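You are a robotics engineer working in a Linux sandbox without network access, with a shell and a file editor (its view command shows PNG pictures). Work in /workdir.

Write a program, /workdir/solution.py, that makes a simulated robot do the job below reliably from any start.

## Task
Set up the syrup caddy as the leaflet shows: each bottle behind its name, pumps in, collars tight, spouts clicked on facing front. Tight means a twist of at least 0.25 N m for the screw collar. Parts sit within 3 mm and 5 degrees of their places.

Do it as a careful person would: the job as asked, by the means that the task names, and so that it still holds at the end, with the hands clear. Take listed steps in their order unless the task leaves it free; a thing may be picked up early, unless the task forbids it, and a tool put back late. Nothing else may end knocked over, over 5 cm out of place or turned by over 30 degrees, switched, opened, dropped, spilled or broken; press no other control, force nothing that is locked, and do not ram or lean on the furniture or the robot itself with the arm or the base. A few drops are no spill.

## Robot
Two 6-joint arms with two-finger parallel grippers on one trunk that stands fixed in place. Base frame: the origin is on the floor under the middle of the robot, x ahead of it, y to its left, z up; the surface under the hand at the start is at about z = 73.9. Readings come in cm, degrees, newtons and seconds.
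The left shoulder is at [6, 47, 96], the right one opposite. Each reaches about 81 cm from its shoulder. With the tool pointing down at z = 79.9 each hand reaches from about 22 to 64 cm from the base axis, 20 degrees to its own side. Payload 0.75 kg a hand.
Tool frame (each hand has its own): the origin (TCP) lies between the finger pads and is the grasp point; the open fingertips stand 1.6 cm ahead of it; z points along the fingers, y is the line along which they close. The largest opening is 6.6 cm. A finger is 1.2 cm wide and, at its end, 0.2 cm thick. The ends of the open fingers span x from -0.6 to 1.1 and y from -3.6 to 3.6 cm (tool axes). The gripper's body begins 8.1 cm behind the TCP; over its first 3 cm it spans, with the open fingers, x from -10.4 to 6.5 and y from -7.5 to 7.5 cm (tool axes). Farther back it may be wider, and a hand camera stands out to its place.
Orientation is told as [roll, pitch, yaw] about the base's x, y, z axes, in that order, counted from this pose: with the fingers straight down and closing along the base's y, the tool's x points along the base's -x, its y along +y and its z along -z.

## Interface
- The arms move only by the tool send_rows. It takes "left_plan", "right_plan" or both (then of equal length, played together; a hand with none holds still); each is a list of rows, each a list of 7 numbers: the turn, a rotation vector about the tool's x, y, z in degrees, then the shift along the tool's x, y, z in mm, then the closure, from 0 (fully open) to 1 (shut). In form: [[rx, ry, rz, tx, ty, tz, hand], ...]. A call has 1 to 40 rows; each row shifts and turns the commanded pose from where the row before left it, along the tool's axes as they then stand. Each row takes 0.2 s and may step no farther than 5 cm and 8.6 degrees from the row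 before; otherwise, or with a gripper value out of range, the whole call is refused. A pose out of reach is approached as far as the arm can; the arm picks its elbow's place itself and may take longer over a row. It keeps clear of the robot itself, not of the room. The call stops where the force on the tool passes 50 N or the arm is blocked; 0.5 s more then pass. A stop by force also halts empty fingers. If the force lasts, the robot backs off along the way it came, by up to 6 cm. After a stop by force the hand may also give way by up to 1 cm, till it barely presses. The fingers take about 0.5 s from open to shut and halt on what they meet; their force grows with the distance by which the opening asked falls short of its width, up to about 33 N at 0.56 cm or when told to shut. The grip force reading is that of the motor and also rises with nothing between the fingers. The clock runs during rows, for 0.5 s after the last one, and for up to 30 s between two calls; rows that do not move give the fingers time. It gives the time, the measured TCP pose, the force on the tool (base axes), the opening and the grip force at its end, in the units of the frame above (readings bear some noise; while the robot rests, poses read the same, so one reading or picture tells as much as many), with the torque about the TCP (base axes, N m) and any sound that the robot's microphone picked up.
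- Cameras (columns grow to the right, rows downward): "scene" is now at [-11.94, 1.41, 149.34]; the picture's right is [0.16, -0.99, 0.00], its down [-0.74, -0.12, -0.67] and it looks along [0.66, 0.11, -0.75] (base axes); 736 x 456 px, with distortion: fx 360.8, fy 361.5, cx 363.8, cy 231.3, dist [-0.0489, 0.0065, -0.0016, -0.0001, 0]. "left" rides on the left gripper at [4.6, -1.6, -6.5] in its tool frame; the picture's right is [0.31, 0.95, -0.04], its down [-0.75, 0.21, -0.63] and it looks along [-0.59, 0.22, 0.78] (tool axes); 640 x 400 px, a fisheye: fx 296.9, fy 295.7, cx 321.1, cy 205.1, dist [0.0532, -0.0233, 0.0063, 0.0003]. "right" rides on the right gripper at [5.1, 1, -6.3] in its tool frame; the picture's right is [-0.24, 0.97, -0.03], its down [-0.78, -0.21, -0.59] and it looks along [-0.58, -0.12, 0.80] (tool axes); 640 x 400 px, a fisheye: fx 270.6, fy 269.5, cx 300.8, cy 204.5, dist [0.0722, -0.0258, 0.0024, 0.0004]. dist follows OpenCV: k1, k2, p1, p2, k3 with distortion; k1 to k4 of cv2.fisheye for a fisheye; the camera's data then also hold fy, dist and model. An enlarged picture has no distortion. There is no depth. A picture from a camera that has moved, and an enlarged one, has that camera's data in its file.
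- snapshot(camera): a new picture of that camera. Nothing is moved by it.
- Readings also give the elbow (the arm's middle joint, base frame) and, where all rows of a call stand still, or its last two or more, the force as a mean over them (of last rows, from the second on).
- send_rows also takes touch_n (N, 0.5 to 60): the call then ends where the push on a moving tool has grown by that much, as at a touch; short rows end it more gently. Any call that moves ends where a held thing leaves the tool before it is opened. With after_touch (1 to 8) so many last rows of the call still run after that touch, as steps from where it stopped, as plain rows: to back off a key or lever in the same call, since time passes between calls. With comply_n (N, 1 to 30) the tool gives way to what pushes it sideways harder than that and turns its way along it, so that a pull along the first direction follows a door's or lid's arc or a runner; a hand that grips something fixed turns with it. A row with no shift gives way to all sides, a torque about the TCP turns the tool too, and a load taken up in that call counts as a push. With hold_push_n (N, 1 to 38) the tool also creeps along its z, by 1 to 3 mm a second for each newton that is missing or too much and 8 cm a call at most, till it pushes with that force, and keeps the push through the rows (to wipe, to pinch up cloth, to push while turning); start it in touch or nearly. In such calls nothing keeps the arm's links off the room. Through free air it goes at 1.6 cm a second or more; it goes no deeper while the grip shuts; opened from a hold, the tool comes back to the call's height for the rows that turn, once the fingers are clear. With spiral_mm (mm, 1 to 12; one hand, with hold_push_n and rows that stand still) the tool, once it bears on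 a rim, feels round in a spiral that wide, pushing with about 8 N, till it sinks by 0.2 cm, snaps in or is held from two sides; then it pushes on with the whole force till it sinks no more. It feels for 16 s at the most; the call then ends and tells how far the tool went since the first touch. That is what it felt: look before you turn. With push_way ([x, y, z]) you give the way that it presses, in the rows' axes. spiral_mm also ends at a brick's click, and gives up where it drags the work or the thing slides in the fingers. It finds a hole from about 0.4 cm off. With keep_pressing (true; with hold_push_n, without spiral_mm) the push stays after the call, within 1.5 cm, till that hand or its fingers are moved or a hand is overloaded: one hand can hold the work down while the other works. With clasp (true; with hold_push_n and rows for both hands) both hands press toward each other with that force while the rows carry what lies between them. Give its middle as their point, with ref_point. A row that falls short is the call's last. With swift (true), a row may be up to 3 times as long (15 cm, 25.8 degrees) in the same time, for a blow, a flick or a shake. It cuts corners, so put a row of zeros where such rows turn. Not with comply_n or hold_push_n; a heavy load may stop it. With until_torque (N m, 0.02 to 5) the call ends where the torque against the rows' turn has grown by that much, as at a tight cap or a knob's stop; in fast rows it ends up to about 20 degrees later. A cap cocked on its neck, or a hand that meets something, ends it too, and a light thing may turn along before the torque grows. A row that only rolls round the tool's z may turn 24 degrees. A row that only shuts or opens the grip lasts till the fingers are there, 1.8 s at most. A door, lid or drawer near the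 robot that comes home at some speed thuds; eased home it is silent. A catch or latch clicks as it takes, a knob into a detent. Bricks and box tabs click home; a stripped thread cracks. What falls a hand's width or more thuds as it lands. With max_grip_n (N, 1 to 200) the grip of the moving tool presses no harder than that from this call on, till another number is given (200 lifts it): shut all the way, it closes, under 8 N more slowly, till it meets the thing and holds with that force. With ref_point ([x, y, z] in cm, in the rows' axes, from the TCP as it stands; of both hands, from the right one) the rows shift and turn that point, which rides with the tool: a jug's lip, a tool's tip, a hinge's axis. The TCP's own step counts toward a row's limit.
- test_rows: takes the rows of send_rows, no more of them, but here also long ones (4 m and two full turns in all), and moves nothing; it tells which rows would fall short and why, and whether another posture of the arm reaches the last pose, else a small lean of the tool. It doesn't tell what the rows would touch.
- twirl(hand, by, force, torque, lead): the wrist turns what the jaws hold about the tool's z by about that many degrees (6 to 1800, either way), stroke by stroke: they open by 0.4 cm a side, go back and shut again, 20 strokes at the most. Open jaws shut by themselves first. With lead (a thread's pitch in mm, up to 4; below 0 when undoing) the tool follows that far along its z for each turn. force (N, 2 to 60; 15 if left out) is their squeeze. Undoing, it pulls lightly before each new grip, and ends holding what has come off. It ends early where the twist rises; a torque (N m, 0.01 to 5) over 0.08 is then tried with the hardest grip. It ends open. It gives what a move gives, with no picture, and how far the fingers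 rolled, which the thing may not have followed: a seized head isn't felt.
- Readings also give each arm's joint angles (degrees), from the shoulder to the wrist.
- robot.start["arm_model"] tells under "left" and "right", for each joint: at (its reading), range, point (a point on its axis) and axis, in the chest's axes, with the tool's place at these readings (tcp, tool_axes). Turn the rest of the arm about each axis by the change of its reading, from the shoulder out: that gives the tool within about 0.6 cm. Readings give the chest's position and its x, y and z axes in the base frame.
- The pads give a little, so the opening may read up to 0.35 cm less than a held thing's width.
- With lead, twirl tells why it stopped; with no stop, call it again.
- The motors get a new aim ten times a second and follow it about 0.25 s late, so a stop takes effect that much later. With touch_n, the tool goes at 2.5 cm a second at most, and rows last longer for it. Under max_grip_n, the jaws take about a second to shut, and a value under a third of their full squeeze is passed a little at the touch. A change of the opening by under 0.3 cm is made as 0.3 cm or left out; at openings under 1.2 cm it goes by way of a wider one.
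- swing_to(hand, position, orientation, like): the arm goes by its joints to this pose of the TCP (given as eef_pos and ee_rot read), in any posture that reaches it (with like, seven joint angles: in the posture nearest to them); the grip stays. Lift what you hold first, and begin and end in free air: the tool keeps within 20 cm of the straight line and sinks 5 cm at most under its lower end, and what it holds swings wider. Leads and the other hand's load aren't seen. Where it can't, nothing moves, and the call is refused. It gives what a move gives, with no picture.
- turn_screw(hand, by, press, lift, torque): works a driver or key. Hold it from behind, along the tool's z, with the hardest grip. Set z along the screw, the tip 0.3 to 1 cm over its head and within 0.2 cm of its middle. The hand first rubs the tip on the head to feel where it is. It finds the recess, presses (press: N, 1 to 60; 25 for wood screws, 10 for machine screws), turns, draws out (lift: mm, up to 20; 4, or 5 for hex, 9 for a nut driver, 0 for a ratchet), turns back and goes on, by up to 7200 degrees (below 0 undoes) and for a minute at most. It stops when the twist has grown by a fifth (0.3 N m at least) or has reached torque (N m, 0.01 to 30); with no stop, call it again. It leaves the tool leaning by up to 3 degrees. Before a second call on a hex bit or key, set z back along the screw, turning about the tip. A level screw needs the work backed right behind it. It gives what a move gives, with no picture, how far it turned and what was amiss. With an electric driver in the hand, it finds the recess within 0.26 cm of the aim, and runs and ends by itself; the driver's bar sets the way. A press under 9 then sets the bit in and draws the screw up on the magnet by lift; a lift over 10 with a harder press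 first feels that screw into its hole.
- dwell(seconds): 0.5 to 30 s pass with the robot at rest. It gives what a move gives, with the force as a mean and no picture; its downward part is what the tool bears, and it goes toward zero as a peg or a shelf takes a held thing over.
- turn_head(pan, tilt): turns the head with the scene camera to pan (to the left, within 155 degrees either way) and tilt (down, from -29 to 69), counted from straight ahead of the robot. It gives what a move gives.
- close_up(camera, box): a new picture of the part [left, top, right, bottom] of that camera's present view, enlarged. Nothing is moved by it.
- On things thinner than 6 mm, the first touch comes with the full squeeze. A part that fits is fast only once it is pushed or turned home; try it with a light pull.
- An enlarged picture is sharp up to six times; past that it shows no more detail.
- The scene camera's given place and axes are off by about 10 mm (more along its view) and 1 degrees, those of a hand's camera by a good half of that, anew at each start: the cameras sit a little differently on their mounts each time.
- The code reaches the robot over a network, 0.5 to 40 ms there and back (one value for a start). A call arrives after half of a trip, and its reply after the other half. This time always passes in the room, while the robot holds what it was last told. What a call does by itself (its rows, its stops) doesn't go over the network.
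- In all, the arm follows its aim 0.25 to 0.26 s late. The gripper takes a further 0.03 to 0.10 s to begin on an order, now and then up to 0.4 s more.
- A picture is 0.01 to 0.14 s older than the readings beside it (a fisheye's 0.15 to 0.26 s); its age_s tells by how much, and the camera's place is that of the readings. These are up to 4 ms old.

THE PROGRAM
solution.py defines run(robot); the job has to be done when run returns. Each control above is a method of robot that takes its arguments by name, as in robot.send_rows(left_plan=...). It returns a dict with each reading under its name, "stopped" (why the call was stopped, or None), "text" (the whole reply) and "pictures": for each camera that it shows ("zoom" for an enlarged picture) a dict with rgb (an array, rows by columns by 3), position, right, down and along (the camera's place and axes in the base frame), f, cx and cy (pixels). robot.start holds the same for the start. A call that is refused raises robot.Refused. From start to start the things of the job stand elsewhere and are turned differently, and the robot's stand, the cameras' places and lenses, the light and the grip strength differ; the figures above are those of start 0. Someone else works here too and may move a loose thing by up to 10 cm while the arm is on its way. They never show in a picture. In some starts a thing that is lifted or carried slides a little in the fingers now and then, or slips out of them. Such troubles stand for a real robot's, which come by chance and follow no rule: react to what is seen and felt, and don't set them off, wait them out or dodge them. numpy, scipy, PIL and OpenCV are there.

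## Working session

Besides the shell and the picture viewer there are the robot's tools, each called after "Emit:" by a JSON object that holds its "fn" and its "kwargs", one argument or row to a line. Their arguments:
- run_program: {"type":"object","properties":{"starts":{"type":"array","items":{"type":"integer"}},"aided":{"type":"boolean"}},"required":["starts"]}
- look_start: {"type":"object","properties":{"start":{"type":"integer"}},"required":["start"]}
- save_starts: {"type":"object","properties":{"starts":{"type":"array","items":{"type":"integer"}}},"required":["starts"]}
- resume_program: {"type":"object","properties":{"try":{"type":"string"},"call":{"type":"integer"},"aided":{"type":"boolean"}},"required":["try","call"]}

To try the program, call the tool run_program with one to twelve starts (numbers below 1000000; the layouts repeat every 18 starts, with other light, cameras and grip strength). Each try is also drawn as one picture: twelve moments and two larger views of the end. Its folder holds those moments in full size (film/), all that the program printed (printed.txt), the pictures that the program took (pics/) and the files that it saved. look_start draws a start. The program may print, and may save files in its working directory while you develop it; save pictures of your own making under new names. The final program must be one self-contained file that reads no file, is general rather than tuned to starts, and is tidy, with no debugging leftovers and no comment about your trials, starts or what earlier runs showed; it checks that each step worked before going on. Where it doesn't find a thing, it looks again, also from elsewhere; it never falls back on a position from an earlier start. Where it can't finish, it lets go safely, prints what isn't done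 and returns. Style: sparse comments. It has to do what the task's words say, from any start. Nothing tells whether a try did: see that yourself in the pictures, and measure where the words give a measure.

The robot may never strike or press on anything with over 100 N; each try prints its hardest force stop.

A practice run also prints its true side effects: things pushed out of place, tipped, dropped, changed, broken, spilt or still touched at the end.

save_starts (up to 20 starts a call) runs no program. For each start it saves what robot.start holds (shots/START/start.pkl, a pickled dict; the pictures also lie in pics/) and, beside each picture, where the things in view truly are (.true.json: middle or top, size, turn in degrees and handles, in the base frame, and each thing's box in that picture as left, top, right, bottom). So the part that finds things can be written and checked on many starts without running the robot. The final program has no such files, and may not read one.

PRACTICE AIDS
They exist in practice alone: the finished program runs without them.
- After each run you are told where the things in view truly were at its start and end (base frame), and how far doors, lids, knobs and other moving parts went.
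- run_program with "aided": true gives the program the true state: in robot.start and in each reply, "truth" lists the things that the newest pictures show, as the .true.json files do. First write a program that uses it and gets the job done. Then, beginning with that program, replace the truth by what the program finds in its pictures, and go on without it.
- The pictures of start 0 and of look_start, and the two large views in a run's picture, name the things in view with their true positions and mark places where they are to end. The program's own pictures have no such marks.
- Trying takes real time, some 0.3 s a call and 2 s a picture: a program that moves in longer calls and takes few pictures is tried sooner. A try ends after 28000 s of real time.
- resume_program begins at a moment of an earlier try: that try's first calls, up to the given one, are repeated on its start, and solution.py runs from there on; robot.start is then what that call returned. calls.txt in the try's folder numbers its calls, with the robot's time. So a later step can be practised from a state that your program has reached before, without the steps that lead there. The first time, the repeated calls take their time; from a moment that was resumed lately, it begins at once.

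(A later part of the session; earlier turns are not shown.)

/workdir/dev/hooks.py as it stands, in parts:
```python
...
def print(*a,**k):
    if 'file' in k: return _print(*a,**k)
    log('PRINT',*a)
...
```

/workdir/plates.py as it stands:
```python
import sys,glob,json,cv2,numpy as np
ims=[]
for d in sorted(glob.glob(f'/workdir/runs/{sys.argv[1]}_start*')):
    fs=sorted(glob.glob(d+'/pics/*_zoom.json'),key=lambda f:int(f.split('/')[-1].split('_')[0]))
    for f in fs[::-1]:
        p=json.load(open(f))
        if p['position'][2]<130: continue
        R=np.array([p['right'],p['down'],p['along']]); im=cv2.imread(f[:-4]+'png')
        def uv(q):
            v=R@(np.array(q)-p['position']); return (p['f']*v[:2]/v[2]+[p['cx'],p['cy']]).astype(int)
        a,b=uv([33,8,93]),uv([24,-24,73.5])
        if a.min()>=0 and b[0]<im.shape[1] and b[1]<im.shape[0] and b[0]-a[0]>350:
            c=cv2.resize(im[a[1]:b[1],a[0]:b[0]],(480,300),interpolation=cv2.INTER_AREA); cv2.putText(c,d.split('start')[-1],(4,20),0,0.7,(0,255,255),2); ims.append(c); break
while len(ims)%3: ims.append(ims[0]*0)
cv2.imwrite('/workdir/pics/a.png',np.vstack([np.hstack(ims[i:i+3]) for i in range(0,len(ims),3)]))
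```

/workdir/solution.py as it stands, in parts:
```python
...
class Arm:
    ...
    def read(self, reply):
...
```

```bash
cd /workdir && python - <<'E'
import ast,re
s=open('solution.py').read()
t=ast.parse(s)
names=[]
for n in ast.walk(t):
    if isinstance(n,(ast.FunctionDef,ast.ClassDef)): names.append(n.name)
for n in t.body:
    if isinstance(n,ast.Assign):
        for x in ast.walk(n.targets[0]):
            if isinstance(x,ast.Name): names.append(x.id)
for n in names:
    if len(re.findall(r'\b'+n+r'\b',s))<2: print('unused',n)
E
python -m pyflakes solution.py 2>&1 | head; grep -n "#" solution.py | head -40
```

```text
unused run
python3.13: No module named pyflakes
197:# An edge is a set of rows: point, tangent, outward direction, kind, weight.
427:# Shapes in cm at their nominal size. The caddy's and the stand's x points away from their front.
554:        kind = LIGHT if norm(eye) > 20 else ANY  # a hand nearby shades it
1565:    # Moving about
1632:    # The caddy
1767:    # Loose parts
1830:    # Taking and placing
2056:    # Fastening
2180:    # The whole job
```

```bash
cd /workdir && cp solution.py old/final_051.py && sed -n 2175,2247p solution.py
```

```text
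                self.click(k)
            spout.T = turns[-1] @ spout.T
            self.let_go(arm, 5)
        raise Trouble("the spout does not click on facing front")

    # The whole job

    def work(self):
        self.persist(self.open_eyes, tries=2)
        self.persist(self.fetch_caddy, tries=4)
        self.calibrate_arms()
        self.persist(self.read_names, tries=3)
        self.assemble()

    def assemble(self):
        self.persist(self.fill_pockets, tries=2)
        for shape, count in itertools.product(ORDER[1:], (1, 2, 3)):
            self.fit_on(shape, count)
        for k in range(3):
            self.persist(self.face_front, k, tries=2)

    def fill_pockets(self):
        for count in (1, 2, 3):
            self.fit_on(BOTTLE, count)
        self.clear_hands()
        self.follow_caddy()
        syrups = [self.world.syrup_colour(stack[0]) for stack in self.stacks]
        for k, named in zip(np.argsort(syrups), np.argsort(self.syrups)):
            if k != named:
                self.stacks[k].clear()
        if self.placed(BOTTLE) < 3:
            raise Trouble("a bottle stands behind a wrong name")

    def fit_on(self, shape, count):
        if self.placed(shape) < count:
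            self.persist(self.add_part, shape, count)
        for k, stack in enumerate(self.stacks):
            if len(stack) == 3 and k not in self.tight:
                self.persist(self.tighten, k, tries=3)

    def undone(self):
        counts = {"bottles not behind their names": self.placed(BOTTLE), "pumps not in": self.placed(PUMP),
                  "collars not tight": len(self.tight), "spouts not clicked on facing front": len(self.facing)}
        return [f"{3 - count} {what}" for what, count in counts.items() if count < 3]


class Held:
    def __init__(self, arm, part):
        self.arm, self.part, self.origin = arm, part, part.T.copy()
        self.grip = self.planned = inv(arm.T) @ part.T

    def tool_for(self, T):
        return T @ inv(self.grip)

    @property
    def swing(self):
        return lean_of(inv(self.planned) @ self.grip)

    def as_hung(self, end):
        """The part's pose on the level of end, with the tool turned as was planned."""
        T, points = end @ inv(self.planned) @ self.grip, self.part.shape.points
        return up(T, apply(end, points)[:, 2].min() - apply(T, points)[:, 2].min())


def run(robot):
    job = Job(robot)
    try:
        job.work()
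    except Trouble as trouble:
        print(f"Cannot go on: {trouble}")
    finally:
        job.clear_hands()
    print("Not done: " + ", ".join(job.undone()) if job.undone() else "The caddy is set up.")
```

Emit:
{"fn": "run_program", "kwargs": {
  "starts": [335,336,337,338,339,340,341,342,343,344,345,346]
}}

```text
start 335: the program ran to its end; ended at 1556 s after 958 calls; force stops 0; side effects: none; picture: runs/051_start335/film.png
truly, at the start (base frame, cm): syrup caddy middle [52.2, -1.1, 77.2], turned -98.0 degrees; rose syrup bottle middle [55.4, 20.2, 81.5], turned 127.0 degrees; syrup pump middle [59.4, -22.1, 83.2], turned -123.0 degrees; melon syrup bottle middle [51.0, 26.2, 81.5], turned -159.0 degrees; syrup pump middle [61.1, -28.3, 83.2], turned -43.0 degrees; palm sugar syrup bottle middle [49.0, 33.9, 81.5], turned 175.0 degrees; syrup pump middle [62.8, -34.5, 83.2], turned 51.0 degrees; screw collar middle [53.4, -25.2, 76.3], turned -172.0 degrees; pump spout middle [45.3, -25.5, 76.8], turned 97.0 degrees; screw collar middle [54.7, -31.6, 76.3], turned 85.0 degrees; pump spout middle [47.3, -31.0, 76.8], turned -128.0 degrees; screw collar middle [58.4, -35.9, 76.3], turned -51.0 degrees; pump spout middle [50.2, -36.6, 76.8], turned 102.0 degrees; pump stand middle [54.3, -30.2, 80.5], turned -75.0 degrees; bottle board middle [51.9, 26.9, 75.1], turned -74.0 degrees
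truly, at the end (base frame, cm): syrup caddy middle [30.7, -7.1, 77.2], turned -96.0 degrees; rose syrup bottle middle [31.6, 1.1, 81.8], turned 83.0 degrees; syrup pump middle [31.7, 1.1, 84.6], turned -71.0 degrees; melon syrup bottle middle [30.8, -7.2, 81.8], turned 173.0 degrees; syrup pump middle [30.8, -7.2, 84.6], turned -11.0 degrees; palm sugar syrup bottle middle [29.8, -15.4, 81.8], turned 82.0 degrees; syrup pump middle [29.9, -15.4, 84.6], turned 85.0 degrees; screw collar middle [31.6, 1.1, 87.6], turned -142.0 degrees; pump spout middle [30.1, 1.3, 92.0], turned -96.0 degrees; screw collar middle [30.8, -7.2, 87.6], turned 135.0 degrees; pump spout middle [29.2, -7.0, 92.0], turned -96.0 degrees; screw collar middle [29.8, -15.4, 87.6], turned -34.0 degrees; pump spout middle [28.3, -15.2, 92.0], turned -96.0 degrees; napkin middle [45.8, 51.7, 76.5], its own corners [[46.1, 49.9, 74.6], [50.5, 42.7, 75.6], [48.2, 41.0, 74.6], [34.8, 59.7, 74.6]], 31% lying open
The caddy is set up.

start 336: the program ran to its end; ended at 1544 s after 932 calls; force stops 0; side effects: none; picture: runs/051_start336/film.png
truly, at the start (base frame, cm): syrup caddy middle [53.5, -2.8, 77.1], turned -88.0 degrees; palm sugar syrup bottle middle [52.5, 25.5, 81.0], turned 105.0 degrees; syrup pump middle [65.2, -23.4, 82.4], turned -116.0 degrees; melon syrup bottle middle [49.5, 30.9, 81.0], turned 15.0 degrees; syrup pump middle [64.3, -29.0, 82.4], turned 19.0 degrees; rose syrup bottle middle [52.3, 16.9, 81.0], turned -146.0 degrees; syrup pump middle [63.5, -34.6, 82.4], turned -85.0 degrees; screw collar middle [60.0, -21.6, 76.3], turned 113.0 degrees; pump spout middle [53.1, -18.6, 76.7], turned 155.0 degrees; screw collar middle [58.5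, -26.9, 76.3], turned -41.0 degrees; pump spout middle [52.2, -26.2, 76.7], turned 73.0 degrees; screw collar middle [57.5, -34.6, 76.3], turned 123.0 degrees; pump spout middle [52.5, -31.5, 76.7], turned 90.0 degrees; pump stand middle [58.2, -28.0, 80.1], turned -99.0 degrees; bottle board middle [51.6, 25.2, 75.3], turned -75.0 degrees
truly, at the end (base frame, cm): syrup caddy middle [30.6, -8.1, 77.1], turned -90.0 degrees; palm sugar syrup bottle middle [30.6, -0.7, 81.2], turned 88.0 degrees; syrup pump middle [30.6, -15.5, 83.7], turned -80.0 degrees; melon syrup bottle middle [30.6, -8.1, 81.2], turned -1.0 degrees; syrup pump middle [30.7, -8.1, 83.7], turned 54.0 degrees; rose syrup bottle middle [30.6, -15.5, 81.2], turned 180.0 degrees; syrup pump middle [30.6, -0.7, 83.7], turned -57.0 degrees; screw collar middle [30.6, -15.5, 86.4], turned 116.0 degrees; pump spout middle [29.1, -15.5, 90.2], turned -91.0 degrees; screw collar middle [30.6, -8.1, 86.4], turned -35.0 degrees; pump spout middle [29.2, -0.7, 90.2], turned -89.0 degrees; screw collar middle [30.6, -0.7, 86.4], turned 143.0 degrees; pump spout middle [29.3, -8.1, 90.2], turned -89.0 degrees; napkin middle [45.9, 51.2, 76.7], its own corners [[46.2, 49.4, 74.8], [51.0, 42.4, 75.8], [48.8, 40.6, 74.8], [34.5, 58.6, 74.8]], 31% lying open
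The caddy is set up.

start 337: the program ran to its end; ended at 1460 s after 920 calls; force stops 0; side effects: none; picture: runs/051_start337/film.png
truly, at the start (base frame, cm): syrup caddy middle [52.1, -4.2, 77.3], turned -97.0 degrees; rose syrup bottle middle [54.6, 16.7, 81.3], turned 101.0 degrees; syrup pump middle [64.4, -25.0, 82.8], turned 65.0 degrees; palm sugar syrup bottle middle [50.8, 24.1, 81.3], turned -117.0 degrees; syrup pump middle [63.9, -30.9, 82.8], turned -143.0 degrees; melon syrup bottle middle [50.4, 32.2, 81.3], turned -114.0 degrees; syrup pump middle [63.4, -36.9, 82.8], turned 49.0 degrees; screw collar middle [59.5, -24.5, 76.4], turned 21.0 degrees; pump spout middle [51.2, -25.3, 76.9], turned 94.0 degrees; screw collar middle [57.9, -29.3, 76.4], turned 130.0 degrees; pump spout middle [51.4, -29.9, 76.9], turned 124.0 degrees; screw collar middle [57.8, -35.5, 76.4], turned 119.0 degrees; pump spout middle [48.3, -36.2, 76.9], turned -133.0 degrees; pump stand middle [57.4, -30.4, 80.4], turned -95.0 degrees; bottle board middle [52.6, 24.0, 75.4], turned -80.0 degrees
truly, at the end (base frame, cm): syrup caddy middle [30.0, -7.9, 77.3], turned -90.0 degrees; rose syrup bottle middle [30.0, -0.1, 81.6], turned 88.0 degrees; syrup pump middle [30.0, -15.6, 84.2], turned 103.0 degrees; palm sugar syrup bottle middle [30.0, -7.9, 81.6], turned 178.0 degrees; syrup pump middle [29.9, -7.8, 84.2], turned -88.0 degrees; melon syrup bottle middle [29.9, -15.6, 81.6], turned 178.0 degrees; syrup pump middle [30.0, -0.1, 84.2], turned 100.0 degrees; screw collar middle [29.9, -15.6, 87.0], turned 113.0 degrees; pump spout middle [28.5, -7.8, 91.0], turned -89.0 degrees; screw collar middle [30.0, -0.1, 87.0], turned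 162.0 degrees; pump spout middle [28.5, -15.6, 91.0], turned -90.0 degrees; screw collar middle [30.0, -7.9, 87.0], turned -148.0 degrees; pump spout middle [28.5, -0.1, 91.0], turned -90.0 degrees; napkin middle [47.8, 50.7, 76.7], its own corners [[48.1, 48.9, 74.8], [52.6, 41.8, 75.9], [50.3, 40.0, 74.8], [36.6, 58.5, 74.9]], 31% lying open
The caddy is set up.

start 338: the program ran to its end; ended at 1544 s after 968 calls; force stops 0; side effects: none; picture: runs/051_start338/film.png
truly, at the start (base frame, cm): syrup caddy middle [52.0, -11.3, 76.9], turned -86.0 degrees; palm sugar syrup bottle middle [50.2, 25.4, 80.9], turned 78.0 degrees; syrup pump middle [61.3, -34.8, 82.4], turned 63.0 degrees; melon syrup bottle middle [51.0, 17.8, 80.9], turned -46.0 degrees; syrup pump middle [59.6, -40.5, 82.4], turned 80.0 degrees; rose syrup bottle middle [51.3, 9.1, 80.9], turned 177.0 degrees; syrup pump middle [57.9, -46.2, 82.4], turned -126.0 degrees; screw collar middle [56.7, -32.8, 76.0], turned -32.0 degrees; pump spout middle [49.6, -32.7, 76.5], turned 75.0 degrees; screw collar middle [52.7, -40.8, 76.0], turned 129.0 degrees; pump spout middle [47.0, -37.5, 76.5], turned -159.0 degrees; screw collar middle [52.4, -45.9, 76.0], turned 120.0 degrees; pump spout middle [44.4, -44.0, 76.5], turned 71.0 degrees; napkin middle [47.3, 42.4, 76.3], its own corners [[47.5, 40.6, 74.4], [51.9, 33.4, 75.5], [49.6, 31.7, 74.4], [36.2, 50.4, 74.5]], 31% lying open; pump stand middle [53.3, -38.6, 79.9], turned -107.0 degrees
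truly, at the end (base frame, cm): syrup caddy middle [31.9, -8.0, 76.9], turned -90.0 degrees; palm sugar syrup bottle middle [31.9, -0.3, 81.1], turned -1.0 degrees; syrup pump middle [32.0, -15.8, 83.8], turned 104.0 degrees; melon syrup bottle middle [31.8, -8.1, 81.1], turned -91.0 degrees; syrup pump middle [31.8, -8.1, 83.8], turned 137.0 degrees; rose syrup bottle middle [31.9, -15.8, 81.1], turned 180.0 degrees; syrup pump middle [31.9, -0.3, 83.8], turned -78.0 degrees; screw collar middle [31.9, -15.8, 86.5], turned -3.0 degrees; pump spout middle [30.5, -15.8, 90.6], turned -89.0 degrees; screw collar middle [31.8, -8.1, 86.5], turned -175.0 degrees; pump spout middle [30.3, -8.1, 90.6], turned -90.0 degrees; screw collar middle [31.9, -0.3, 86.5], turned 166.0 degrees; pump spout middle [30.4, -0.3, 90.6], turned -89.0 degrees; napkin middle [47.3, 42.4, 76.3], its own corners [[47.5, 40.6, 74.4], [51.9, 33.4, 75.5], [49.6, 31.7, 74.4], [36.2, 50.4, 74.5]], 31% lying open; pump stand middle [53.4, -38.6, 79.9], turned -107.0 degrees
add_part: the left arm was stopped: stopped in row 6 (left hand): the held thing left the tool; the commanded pose is now the measured one
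The caddy is set up.

start 339: the program ran to its end; ended at 1487 s after 940 calls; force stops 0; side effects: none; picture: runs/051_start339/film.png
truly, at the start (base frame, cm): syrup caddy middle [56.7, -4.7, 77.3], turned -93.0 degrees; rose syrup bottle middle [53.8, 24.3, 81.6], turned -105.0 degrees; syrup pump middle [64.7, -24.6, 83.2], turned 168.0 degrees; melon syrup bottle middle [58.3, 31.0, 81.6], turned 171.0 degrees; syrup pump middle [64.8, -30.9, 83.2], turned 30.0 degrees; palm sugar syrup bottle middle [54.4, 16.5, 81.6], turned 173.0 degrees; syrup pump middle [64.9, -37.2, 83.2], turned 143.0 degrees; screw collar middle [58.4, -23.2, 76.4], turned -65.0 degrees; pump spout middle [51.8, -23.1, 76.9], turned 96.0 degrees; screw collar middle [56.2, -31.8, 76.4], turned 4.0 degrees; pump spout middle [49.7, -31.2, 76.9], turned -170.0 degrees; screw collar middle [58.9, -39.2, 76.4], turned -104.0 degrees; pump spout middle [50.9, -39.3, 76.9], turned 106.0 degrees; napkin middle [51.3, 49.3, 76.7], its own corners [[51.6, 47.5, 74.8], [55.9, 40.3, 75.8], [53.6, 38.6, 74.8], [40.3, 57.3, 74.8]], 31% lying open; pump stand middle [57.9, -31.0, 80.6], turned -89.0 degrees
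truly, at the end (base frame, cm): syrup caddy middle [31.7, -8.3, 77.3], turned -91.0 degrees; rose syrup bottle middle [31.9, -0.1, 81.9], turned 177.0 degrees; syrup pump middle [31.8, 0.0, 84.6], turned -134.0 degrees; melon syrup bottle middle [31.6, -8.3, 81.9], turned 88.0 degrees; syrup pump middle [31.7, -8.3, 84.6], turned 92.0 degrees; palm sugar syrup bottle middle [31.5, -16.5, 81.9], turned 177.0 degrees; syrup pump middle [31.5, -16.5, 84.6], turned 171.0 degrees; screw collar middle [31.6, -8.3, 87.6], turned 8.0 degrees; pump spout middle [29.9, -16.5, 91.8], turned -90.0 degrees; screw collar middle [31.9, -0.1, 87.6], turned 65.0 degrees; pump spout middle [30.1, -8.2, 91.8], turned -92.0 degrees; screw collar middle [31.5, -16.5, 87.6], turned 0.0 degrees; pump spout middle [30.3, 0.0, 91.8], turned -92.0 degrees; napkin middle [51.3, 49.3, 76.7], its own corners [[51.6, 47.5, 74.8], [55.9, 40.3, 75.8], [53.6, 38.6, 74.8], [40.3, 57.3, 74.8]], 31% lying open
The caddy is set up.

start 340: the program ran to its end; ended at 82 s after 61 calls; force stops 0; side effects: none; picture: runs/051_start340/film.png
truly, at the start (base frame, cm): syrup caddy middle [59.7, -6.2, 76.8], turned -80.0 degrees; palm sugar syrup bottle middle [51.4, 16.4, 80.9], turned 68.0 degrees; syrup pump middle [65.7, -27.6, 82.4], turned -99.0 degrees; melon syrup bottle middle [55.5, 29.5, 80.9], turned 110.0 degrees; syrup pump middle [64.9, -33.5, 82.4], turned -32.0 degrees; rose syrup bottle middle [52.6, 22.4, 80.9], turned 159.0 degrees; syrup pump middle [64.0, -39.5, 82.4], turned -166.0 degrees; screw collar middle [60.7, -26.4, 76.0], turned -118.0 degrees; pump spout middle [53.2, -25.7, 76.4], turned -102.0 degrees; screw collar middle [59.7, -32.1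, 76.0], turned -4.0 degrees; pump spout middle [51.8, -30.6, 76.4], turned 7.0 degrees; screw collar middle [56.3, -38.5, 76.0], turned -158.0 degrees; pump spout middle [51.5, -38.6, 76.4], turned -153.0 degrees; bottle board middle [52.6, 22.4, 74.9], turned -112.0 degrees; pump stand middle [58.3, -32.6, 79.9], turned -98.0 degrees
truly, at the end (base frame, cm): syrup caddy middle [68.7, -6.4, 76.8], turned -80.0 degrees; palm sugar syrup bottle middle [51.4, 16.4, 80.9], turned 68.0 degrees; syrup pump middle [65.7, -27.6, 82.4], turned -99.0 degrees; melon syrup bottle middle [55.5, 29.5, 80.9], turned 110.0 degrees; syrup pump middle [64.9, -33.5, 82.4], turned -32.0 degrees; rose syrup bottle middle [52.6, 22.4, 80.9], turned 159.0 degrees; syrup pump middle [64.0, -39.5, 82.4], turned -166.0 degrees; screw collar middle [60.7, -26.4, 76.0], turned -118.0 degrees; pump spout middle [53.2, -25.7, 76.4], turned -102.0 degrees; screw collar middle [59.7, -32.1, 76.0], turned -4.0 degrees; pump spout middle [51.8, -30.6, 76.4], turned 7.0 degrees; screw collar middle [56.3, -38.5, 76.0], turned -158.0 degrees; pump spout middle [51.5, -38.6, 76.4], turned -153.0 degrees; napkin middle [48.6, 47.4, 76.2], its own corners [[48.9, 45.6, 74.4], [53.6, 38.6, 75.4], [51.4, 36.8, 74.4], [37.2, 54.9, 74.4]], 31% lying open
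fetch_caddy: the caddy is not where it was seen
fetch_caddy: the right camera did not see the caddy stand still
fetch_caddy: the right camera did not see the caddy stand still
fetch_caddy: the right camera did not see the caddy stand still
Cannot go on: the right camera did not see the caddy stand still
Not done: 3 bottles not behind their names, 3 pumps not in, 3 collars not tight, 3 spouts not clicked on facing front

start 341: the program ran to its end; ended at 1658 s after 1013 calls; force stops 0; side effects: none; picture: runs/051_start341/film.png
truly, at the start (base frame, cm): syrup caddy middle [55.7, -6.6, 76.2], turned -70.0 degrees; rose syrup bottle middle [53.9, 26.5, 80.2], turned -119.0 degrees; syrup pump middle [63.8, -26.0, 81.6], turned -13.0 degrees; palm sugar syrup bottle middle [51.2, 19.9, 80.2], turned 91.0 degrees; syrup pump middle [63.6, -31.8, 81.6], turned 144.0 degrees; melon syrup bottle middle [52.6, 13.7, 80.2], turned 6.0 degrees; syrup pump middle [63.3, -37.6, 81.6], turned 28.0 degrees; screw collar middle [58.8, -25.5, 75.4], turned -27.0 degrees; pump spout middle [51.6, -25.5, 75.8], turned 118.0 degrees; screw collar middle [56.4, -31.4, 75.4], turned 41.0 degrees; pump spout middle [52.2, -31.8, 75.8], turned 158.0 degrees; screw collar middle [56.6, -36.3, 75.4], turned -128.0 degrees; pump spout middle [50.8, -38.3, 75.8], turned 72.0 degrees; bottle board middle [53.5, 20.0, 74.4], turned -84.0 degrees; pump stand middle [57.1, -31.5, 79.2], turned -92.0 degrees
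truly, at the end (base frame, cm): syrup caddy middle [30.8, -7.5, 76.2], turned -90.0 degrees; rose syrup bottle middle [30.8, 0.1, 80.4], turned 179.0 degrees; syrup pump middle [30.9, -15.0, 82.9], turned 20.0 degrees; palm sugar syrup bottle middle [30.8, -7.5, 80.4], turned 90.0 degrees; syrup pump middle [30.7, -7.5, 82.9], turned -180.0 degrees; melon syrup bottle middle [30.8, -15.0, 80.4], turned 180.0 degrees; syrup pump middle [30.8, 0.1, 82.9], turned 68.0 degrees; screw collar middle [30.8, -15.0, 85.7], turned 78.0 degrees; pump spout middle [29.3, -7.5, 89.6], turned -90.0 degrees; screw collar middle [30.8, 0.1, 85.7], turned -139.0 degrees; pump spout middle [29.4, -15.1, 89.6], turned -90.0 degrees; screw collar middle [30.8, -7.5, 85.7], turned -9.0 degrees; pump spout middle [29.3, 0.0, 89.6], turned -88.0 degrees; napkin middle [50.4, 50.0, 75.7], its own corners [[50.6, 48.2, 73.8], [54.9, 41.0, 74.8], [52.6, 39.3, 73.8], [39.5, 58.2, 73.8]], 31% lying open
fetch_caddy: the caddy is not where it was seen
add_part: the right arm was stopped: stopped in row 5 (right hand): the held thing left the tool; the commanded pose is now the measured one
The caddy is set up.

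start 342: the program ran to its end; ended at 1460 s after 929 calls; force stops 0; side effects: none; picture: runs/051_start342/film.png
truly, at the start (base frame, cm): syrup caddy middle [51.6, -4.4, 76.5], turned -90.0 degrees; melon syrup bottle middle [49.7, 23.1, 80.9], turned -85.0 degrees; syrup pump middle [60.3, -24.0, 82.4], turned 9.0 degrees; rose syrup bottle middle [52.0, 15.7, 80.9], turned 84.0 degrees; syrup pump middle [61.4, -30.4, 82.4], turned -93.0 degrees; palm sugar syrup bottle middle [49.8, 31.8, 80.9], turned 54.0 degrees; syrup pump middle [62.4, -36.7, 82.4], turned -59.0 degrees; screw collar middle [55.1, -26.0, 75.6], turned -57.0 degrees; pump spout middle [47.2, -27.7, 76.1], turned -94.0 degrees; screw collar middle [55.2, -32.9, 75.6], turned 162.0 degrees; pump spout middle [47.6, -31.8, 76.1], turned 105.0 degrees; screw collar middle [56.9, -38.8, 75.6], turned 49.0 degrees; pump spout middle [47.1, -39.8, 76.1], turned 30.0 degrees; pump stand middle [54.4, -31.5, 79.8], turned -80.0 degrees; bottle board middle [51.5, 23.9, 74.5], turned -78.0 degrees
truly, at the end (base frame, cm): syrup caddy middle [30.8, -7.9, 76.5], turned -90.0 degrees; melon syrup bottle middle [30.9, 0.4, 81.1], turned -91.0 degrees; syrup pump middle [30.8, 0.4, 83.9], turned 47.0 degrees; rose syrup bottle middle [30.8, -8.0, 81.1], turned 90.0 degrees; syrup pump middle [30.8, -7.9, 83.9], turned -54.0 degrees; palm sugar syrup bottle middle [30.8, -16.3, 81.1], turned 0.0 degrees; syrup pump middle [30.8, -16.2, 83.9], turned -27.0 degrees; screw collar middle [30.9, 0.4, 86.9], turned -63.0 degrees; pump spout middle [29.2, -16.2, 91.3], turned -90.0 degrees; screw collar middle [30.8, -8.0, 86.9], turned -178.0 degrees; pump spout middle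 [29.2, 0.4, 91.3], turned -90.0 degrees; screw collar middle [30.8, -16.3, 86.9], turned 26.0 degrees; pump spout middle [29.2, -8.0, 91.3], turned -89.0 degrees; napkin middle [47.8, 49.6, 75.8], its own corners [[48.1, 47.8, 73.9], [52.5, 40.6, 74.9], [50.2, 38.9, 73.9], [36.7, 57.6, 73.9]], 31% lying open
The caddy is set up.

start 343: the program ran to its end; ended at 1566 s after 956 calls; force stops 0; side effects: none; picture: runs/051_start343/film.png
truly, at the start (base frame, cm): syrup caddy middle [54.5, -9.9, 76.3], turned -71.0 degrees; rose syrup bottle middle [56.9, 11.7, 80.5], turned 0.0 degrees; syrup pump middle [64.2, -32.3, 82.0], turned -114.0 degrees; melon syrup bottle middle [58.3, 26.5, 80.5], turned -180.0 degrees; syrup pump middle [63.0, -38.4, 82.0], turned -97.0 degrees; palm sugar syrup bottle middle [55.1, 19.8, 80.5], turned 93.0 degrees; syrup pump middle [61.8, -44.5, 82.0], turned 50.0 degrees; screw collar middle [59.2, -31.1, 75.4], turned -67.0 degrees; pump spout middle [50.9, -30.5, 75.9], turned 68.0 degrees; screw collar middle [59.0, -35.9, 75.4], turned -9.0 degrees; pump spout middle [48.2, -36.2, 75.9], turned 153.0 degrees; screw collar middle [55.4, -41.9, 75.4], turned 169.0 degrees; pump spout middle [49.0, -41.9, 75.9], turned 88.0 degrees; pump stand middle [56.3, -37.1, 79.5], turned -101.0 degrees
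truly, at the end (base frame, cm): syrup caddy middle [30.6, -7.8, 76.3], turned -89.0 degrees; rose syrup bottle middle [30.4, 0.3, 80.7], turned -1.0 degrees; syrup pump middle [30.6, -15.8, 83.5], turned -79.0 degrees; melon syrup bottle middle [30.5, -7.8, 80.7], turned 90.0 degrees; syrup pump middle [30.6, -7.7, 83.5], turned -46.0 degrees; palm sugar syrup bottle middle [30.7, -15.9, 80.7], turned 90.0 degrees; syrup pump middle [30.4, 0.4, 83.5], turned 108.0 degrees; screw collar middle [30.5, -7.8, 86.4], turned -60.0 degrees; pump spout middle [29.1, -15.9, 90.6], turned -88.0 degrees; screw collar middle [30.7, -15.9, 86.4], turned -16.0 degrees; pump spout middle [28.8, 0.3, 90.6], turned -89.0 degrees; screw collar middle [30.4, 0.3, 86.4], turned 166.0 degrees; pump spout middle [29.0, -7.8, 90.6], turned -89.0 degrees; napkin middle [50.2, 45.1, 75.6], its own corners [[50.4, 43.2, 73.7], [54.6, 36.0, 74.8], [52.2, 34.3, 73.7], [39.4, 53.4, 73.7]], 31% lying open
The caddy is set up.

start 344: the program ran to its end; ended at 1553 s after 995 calls; force stops 0; side effects: none; picture: runs/051_start344/film.png
truly, at the start (base frame, cm): syrup caddy middle [48.8, -7.4, 75.7], turned -106.0 degrees; palm sugar syrup bottle middle [51.9, 12.8, 80.0], turned 100.0 degrees; syrup pump middle [57.4, -28.0, 81.5], turned 144.0 degrees; melon syrup bottle middle [58.5, 27.3, 80.0], turned -56.0 degrees; syrup pump middle [58.7, -34.2, 81.5], turned -100.0 degrees; rose syrup bottle middle [54.1, 20.0, 80.0], turned 170.0 degrees; syrup pump middle [60.1, -40.4, 81.5], turned -2.0 degrees; screw collar middle [48.8, -30.1, 74.8], turned 121.0 degrees; pump spout middle [42.9, -31.0, 75.2], turned 161.0 degrees; screw collar middle [52.5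, -36.9, 74.8], turned -170.0 degrees; pump spout middle [44.9, -37.0, 75.2], turned 147.0 degrees; screw collar middle [54.4, -42.4, 74.8], turned -61.0 degrees; pump spout middle [44.7, -44.9, 75.2], turned -129.0 degrees; pump stand middle [51.9, -35.7, 79.0], turned -78.0 degrees; bottle board middle [54.9, 19.7, 73.6], turned -108.0 degrees
truly, at the end (base frame, cm): syrup caddy middle [30.9, -7.8, 75.7], turned -94.0 degrees; palm sugar syrup bottle middle [31.6, 0.4, 80.2], turned 85.0 degrees; syrup pump middle [31.5, 0.4, 83.0], turned -160.0 degrees; melon syrup bottle middle [30.9, -7.8, 80.2], turned -94.0 degrees; syrup pump middle [30.9, -7.8, 83.0], turned -53.0 degrees; rose syrup bottle middle [30.3, -16.0, 80.2], turned 84.0 degrees; syrup pump middle [30.3, -16.0, 83.0], turned 49.0 degrees; screw collar middle [31.6, 0.4, 86.0], turned -161.0 degrees; pump spout middle [29.9, 0.6, 90.3], turned -95.0 degrees; screw collar middle [30.9, -7.8, 86.0], turned -86.0 degrees; pump spout middle [29.3, -7.7, 90.3], turned -94.0 degrees; screw collar middle [30.3, -16.0, 86.0], turned -8.0 degrees; pump spout middle [28.7, -15.9, 90.3], turned -94.0 degrees; napkin middle [48.5, 45.5, 75.0], its own corners [[48.7, 43.7, 73.1], [52.8, 36.3, 74.1], [50.4, 34.7, 73.1], [37.9, 54.0, 73.1]], 31% lying open; pump stand middle [51.4, -33.0, 79.0], turned -76.0 degrees
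add_part: the collar is not where it was seen
The caddy is set up.

start 345: the program ran to its end; ended at 1455 s after 920 calls; force stops 0; side effects: none; picture: runs/051_start345/film.png
truly, at the start (base frame, cm): syrup caddy middle [52.2, -5.3, 76.4], turned -97.0 degrees; palm sugar syrup bottle middle [54.4, 28.3, 80.8], turned -169.0 degrees; syrup pump middle [61.2, -26.9, 82.4], turned 134.0 degrees; rose syrup bottle middle [54.9, 21.3, 80.8], turned 94.0 degrees; syrup pump middle [61.8, -33.3, 82.4], turned -71.0 degrees; melon syrup bottle middle [56.8, 14.0, 80.8], turned 179.0 degrees; syrup pump middle [62.4, -39.8, 82.4], turned -22.0 degrees; screw collar middle [53.4, -27.0, 75.5], turned -63.0 degrees; pump spout middle [47.3, -26.8, 76.0], turned 149.0 degrees; screw collar middle [56.4, -32.8, 75.5], turned -151.0 degrees; pump spout middle [47.8, -33.0, 76.0], turned 78.0 degrees; screw collar middle [54.1, -39.7, 75.5], turned -7.0 degrees; pump spout middle [49.3, -38.8, 76.0], turned 157.0 degrees; pump stand middle [54.7, -34.0, 79.7], turned -85.0 degrees; napkin middle [50.6, 48.0, 75.7], its own corners [[50.8, 46.1, 73.8], [54.8, 38.8, 74.8], [52.5, 37.2, 73.8], [40.0, 56.5, 73.8]], 31% lying open
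truly, at the end (base frame, cm): syrup caddy middle [31.3, -7.8, 76.4], turned -92.0 degrees; palm sugar syrup bottle middle [31.5, 0.5, 81.0], turned 178.0 degrees; syrup pump middle [31.6, 0.5, 83.9], turned -174.0 degrees; rose syrup bottle middle [31.2, -7.9, 81.0], turned 88.0 degrees; syrup pump middle [31.2, -7.9, 83.9], turned -38.0 degrees; melon syrup bottle middle [30.9, -16.3, 81.0], turned 178.0 degrees; syrup pump middle [31.0, -16.2, 83.9], turned 41.0 degrees; screw collar middle [31.5, 0.5, 86.9], turned -17.0 degrees; pump spout middle [29.5, -7.9, 91.2], turned -92.0 degrees; screw collar middle [30.9, -16.3, 86.9], turned -99.0 degrees; pump spout middle [29.9, 0.5, 91.2], turned -91.0 degrees; screw collar middle [31.2, -7.9, 86.9], turned 62.0 degrees; pump spout middle [29.4, -16.2, 91.2], turned -93.0 degrees; napkin middle [50.6, 48.0, 75.7], its own corners [[50.8, 46.1, 73.8], [54.8, 38.8, 74.8], [52.5, 37.2, 73.8], [40.0, 56.5, 73.8]], 31% lying open
The caddy is set up.

start 346: the program ran to its end; ended at 1551 s after 1006 calls; force stops 0; side effects: none; picture: runs/051_start346/film.png
truly, at the start (base frame, cm): syrup caddy middle [49.5, -3.0, 75.6], turned -100.0 degrees; palm sugar syrup bottle middle [52.3, 23.7, 79.8], turned 30.0 degrees; syrup pump middle [55.8, -24.3, 81.4], turned 95.0 degrees; melon syrup bottle middle [50.4, 31.1, 79.8], turned 92.0 degrees; syrup pump middle [57.7, -30.2, 81.4], turned -4.0 degrees; rose syrup bottle middle [55.1, 16.7, 79.8], turned 22.0 degrees; syrup pump middle [59.7, -36.1, 81.4], turned -102.0 degrees; screw collar middle [50.7, -25.1, 74.8], turned 158.0 degrees; pump spout middle [43.9, -27.7, 75.2], turned 116.0 degrees; screw collar middle [53.2, -31.5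, 74.8], turned -129.0 degrees; pump spout middle [45.9, -33.3, 75.2], turned 154.0 degrees; screw collar middle [54.6, -40.0, 74.8], turned 21.0 degrees; pump spout middle [47.3, -40.3, 75.2], turned 70.0 degrees; pump stand middle [51.2, -32.4, 78.9], turned -72.0 degrees
truly, at the end (base frame, cm): syrup caddy middle [31.2, -8.1, 75.6], turned -91.0 degrees; palm sugar syrup bottle middle [31.4, 0.0, 80.1], turned -3.0 degrees; syrup pump middle [31.3, 0.0, 82.8], turned 130.0 degrees; melon syrup bottle middle [31.2, -8.1, 80.1], turned 87.0 degrees; syrup pump middle [31.1, -8.1, 82.8], turned 32.0 degrees; rose syrup bottle middle [30.9, -16.3, 80.1], turned -2.0 degrees; syrup pump middle [31.0, -16.3, 82.8], turned -77.0 degrees; screw collar middle [31.4, 0.0, 85.7], turned -39.0 degrees; pump spout middle [29.8, 0.0, 90.0], turned -93.0 degrees; screw collar middle [31.2, -8.1, 85.7], turned 15.0 degrees; pump spout middle [29.6, -8.0, 90.0], turned -92.0 degrees; screw collar middle [30.9, -16.3, 85.7], turned 110.0 degrees; pump spout middle [29.4, -16.2, 90.0], turned -92.0 degrees; napkin middle [49.0, 49.6, 75.0], its own corners [[49.2, 47.7, 73.1], [53.1, 40.3, 74.1], [50.7, 38.8, 73.1], [38.5, 58.2, 73.1]], 31% lying open; pump stand middle [51.3, -32.4, 78.9], turned -71.0 degrees
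The caddy is set up.
```

```bash
cd /workdir && python plates.py 051; cat runs/051_start340/calls.txt | cut -c1-160 | tail -50
```

```text
12 16.8 s close_up
13 17.1 s close_up
14 17.4 s close_up
15 18.3 s close_up
16 18.6 s close_up
17 19.2 s close_up
18 19.4 s close_up
19 19.6 s close_up
20 19.8 s close_up
21 27.3 s close_up
22 27.4 s close_up
23 27.6 s close_up
24 32.9 s send_rows
25 33.7 s swing_to
26 35.8 s send_rows
27 36.6 s swing_to
28 36.6 s snapshot
29 41.3 s send_rows
30 42.0 s swing_to
31 42.0 s snapshot
32 45.2 s send_rows
33 46.0 s swing_to
34 46.0 s snapshot
35 48.6 s send_rows
36 53.8 s send_rows
37 54.5 s swing_to
38 54.6 s close_up
39 55.2 s snapshot
40 60.4 s send_rows
41 61.1 s swing_to
42 63.7 s send_rows
43 63.7 s snapshot
44 66.4 s send_rows
45 72.4 s send_rows
46 73.1 s swing_to
47 73.2 s close_up
48 73.5 s close_up
49 75.2 s close_up
50 75.5 s close_up
51 76.0 s close_up
52 76.2 s close_up
53 77.0 s close_up
54 77.6 s close_up
55 78.3 s close_up
56 78.6 s close_up
57 79.4 s close_up
58 80.2 s close_up
59 80.8 s close_up
60 81.1 s close_up
61 81.8 s close_up
```

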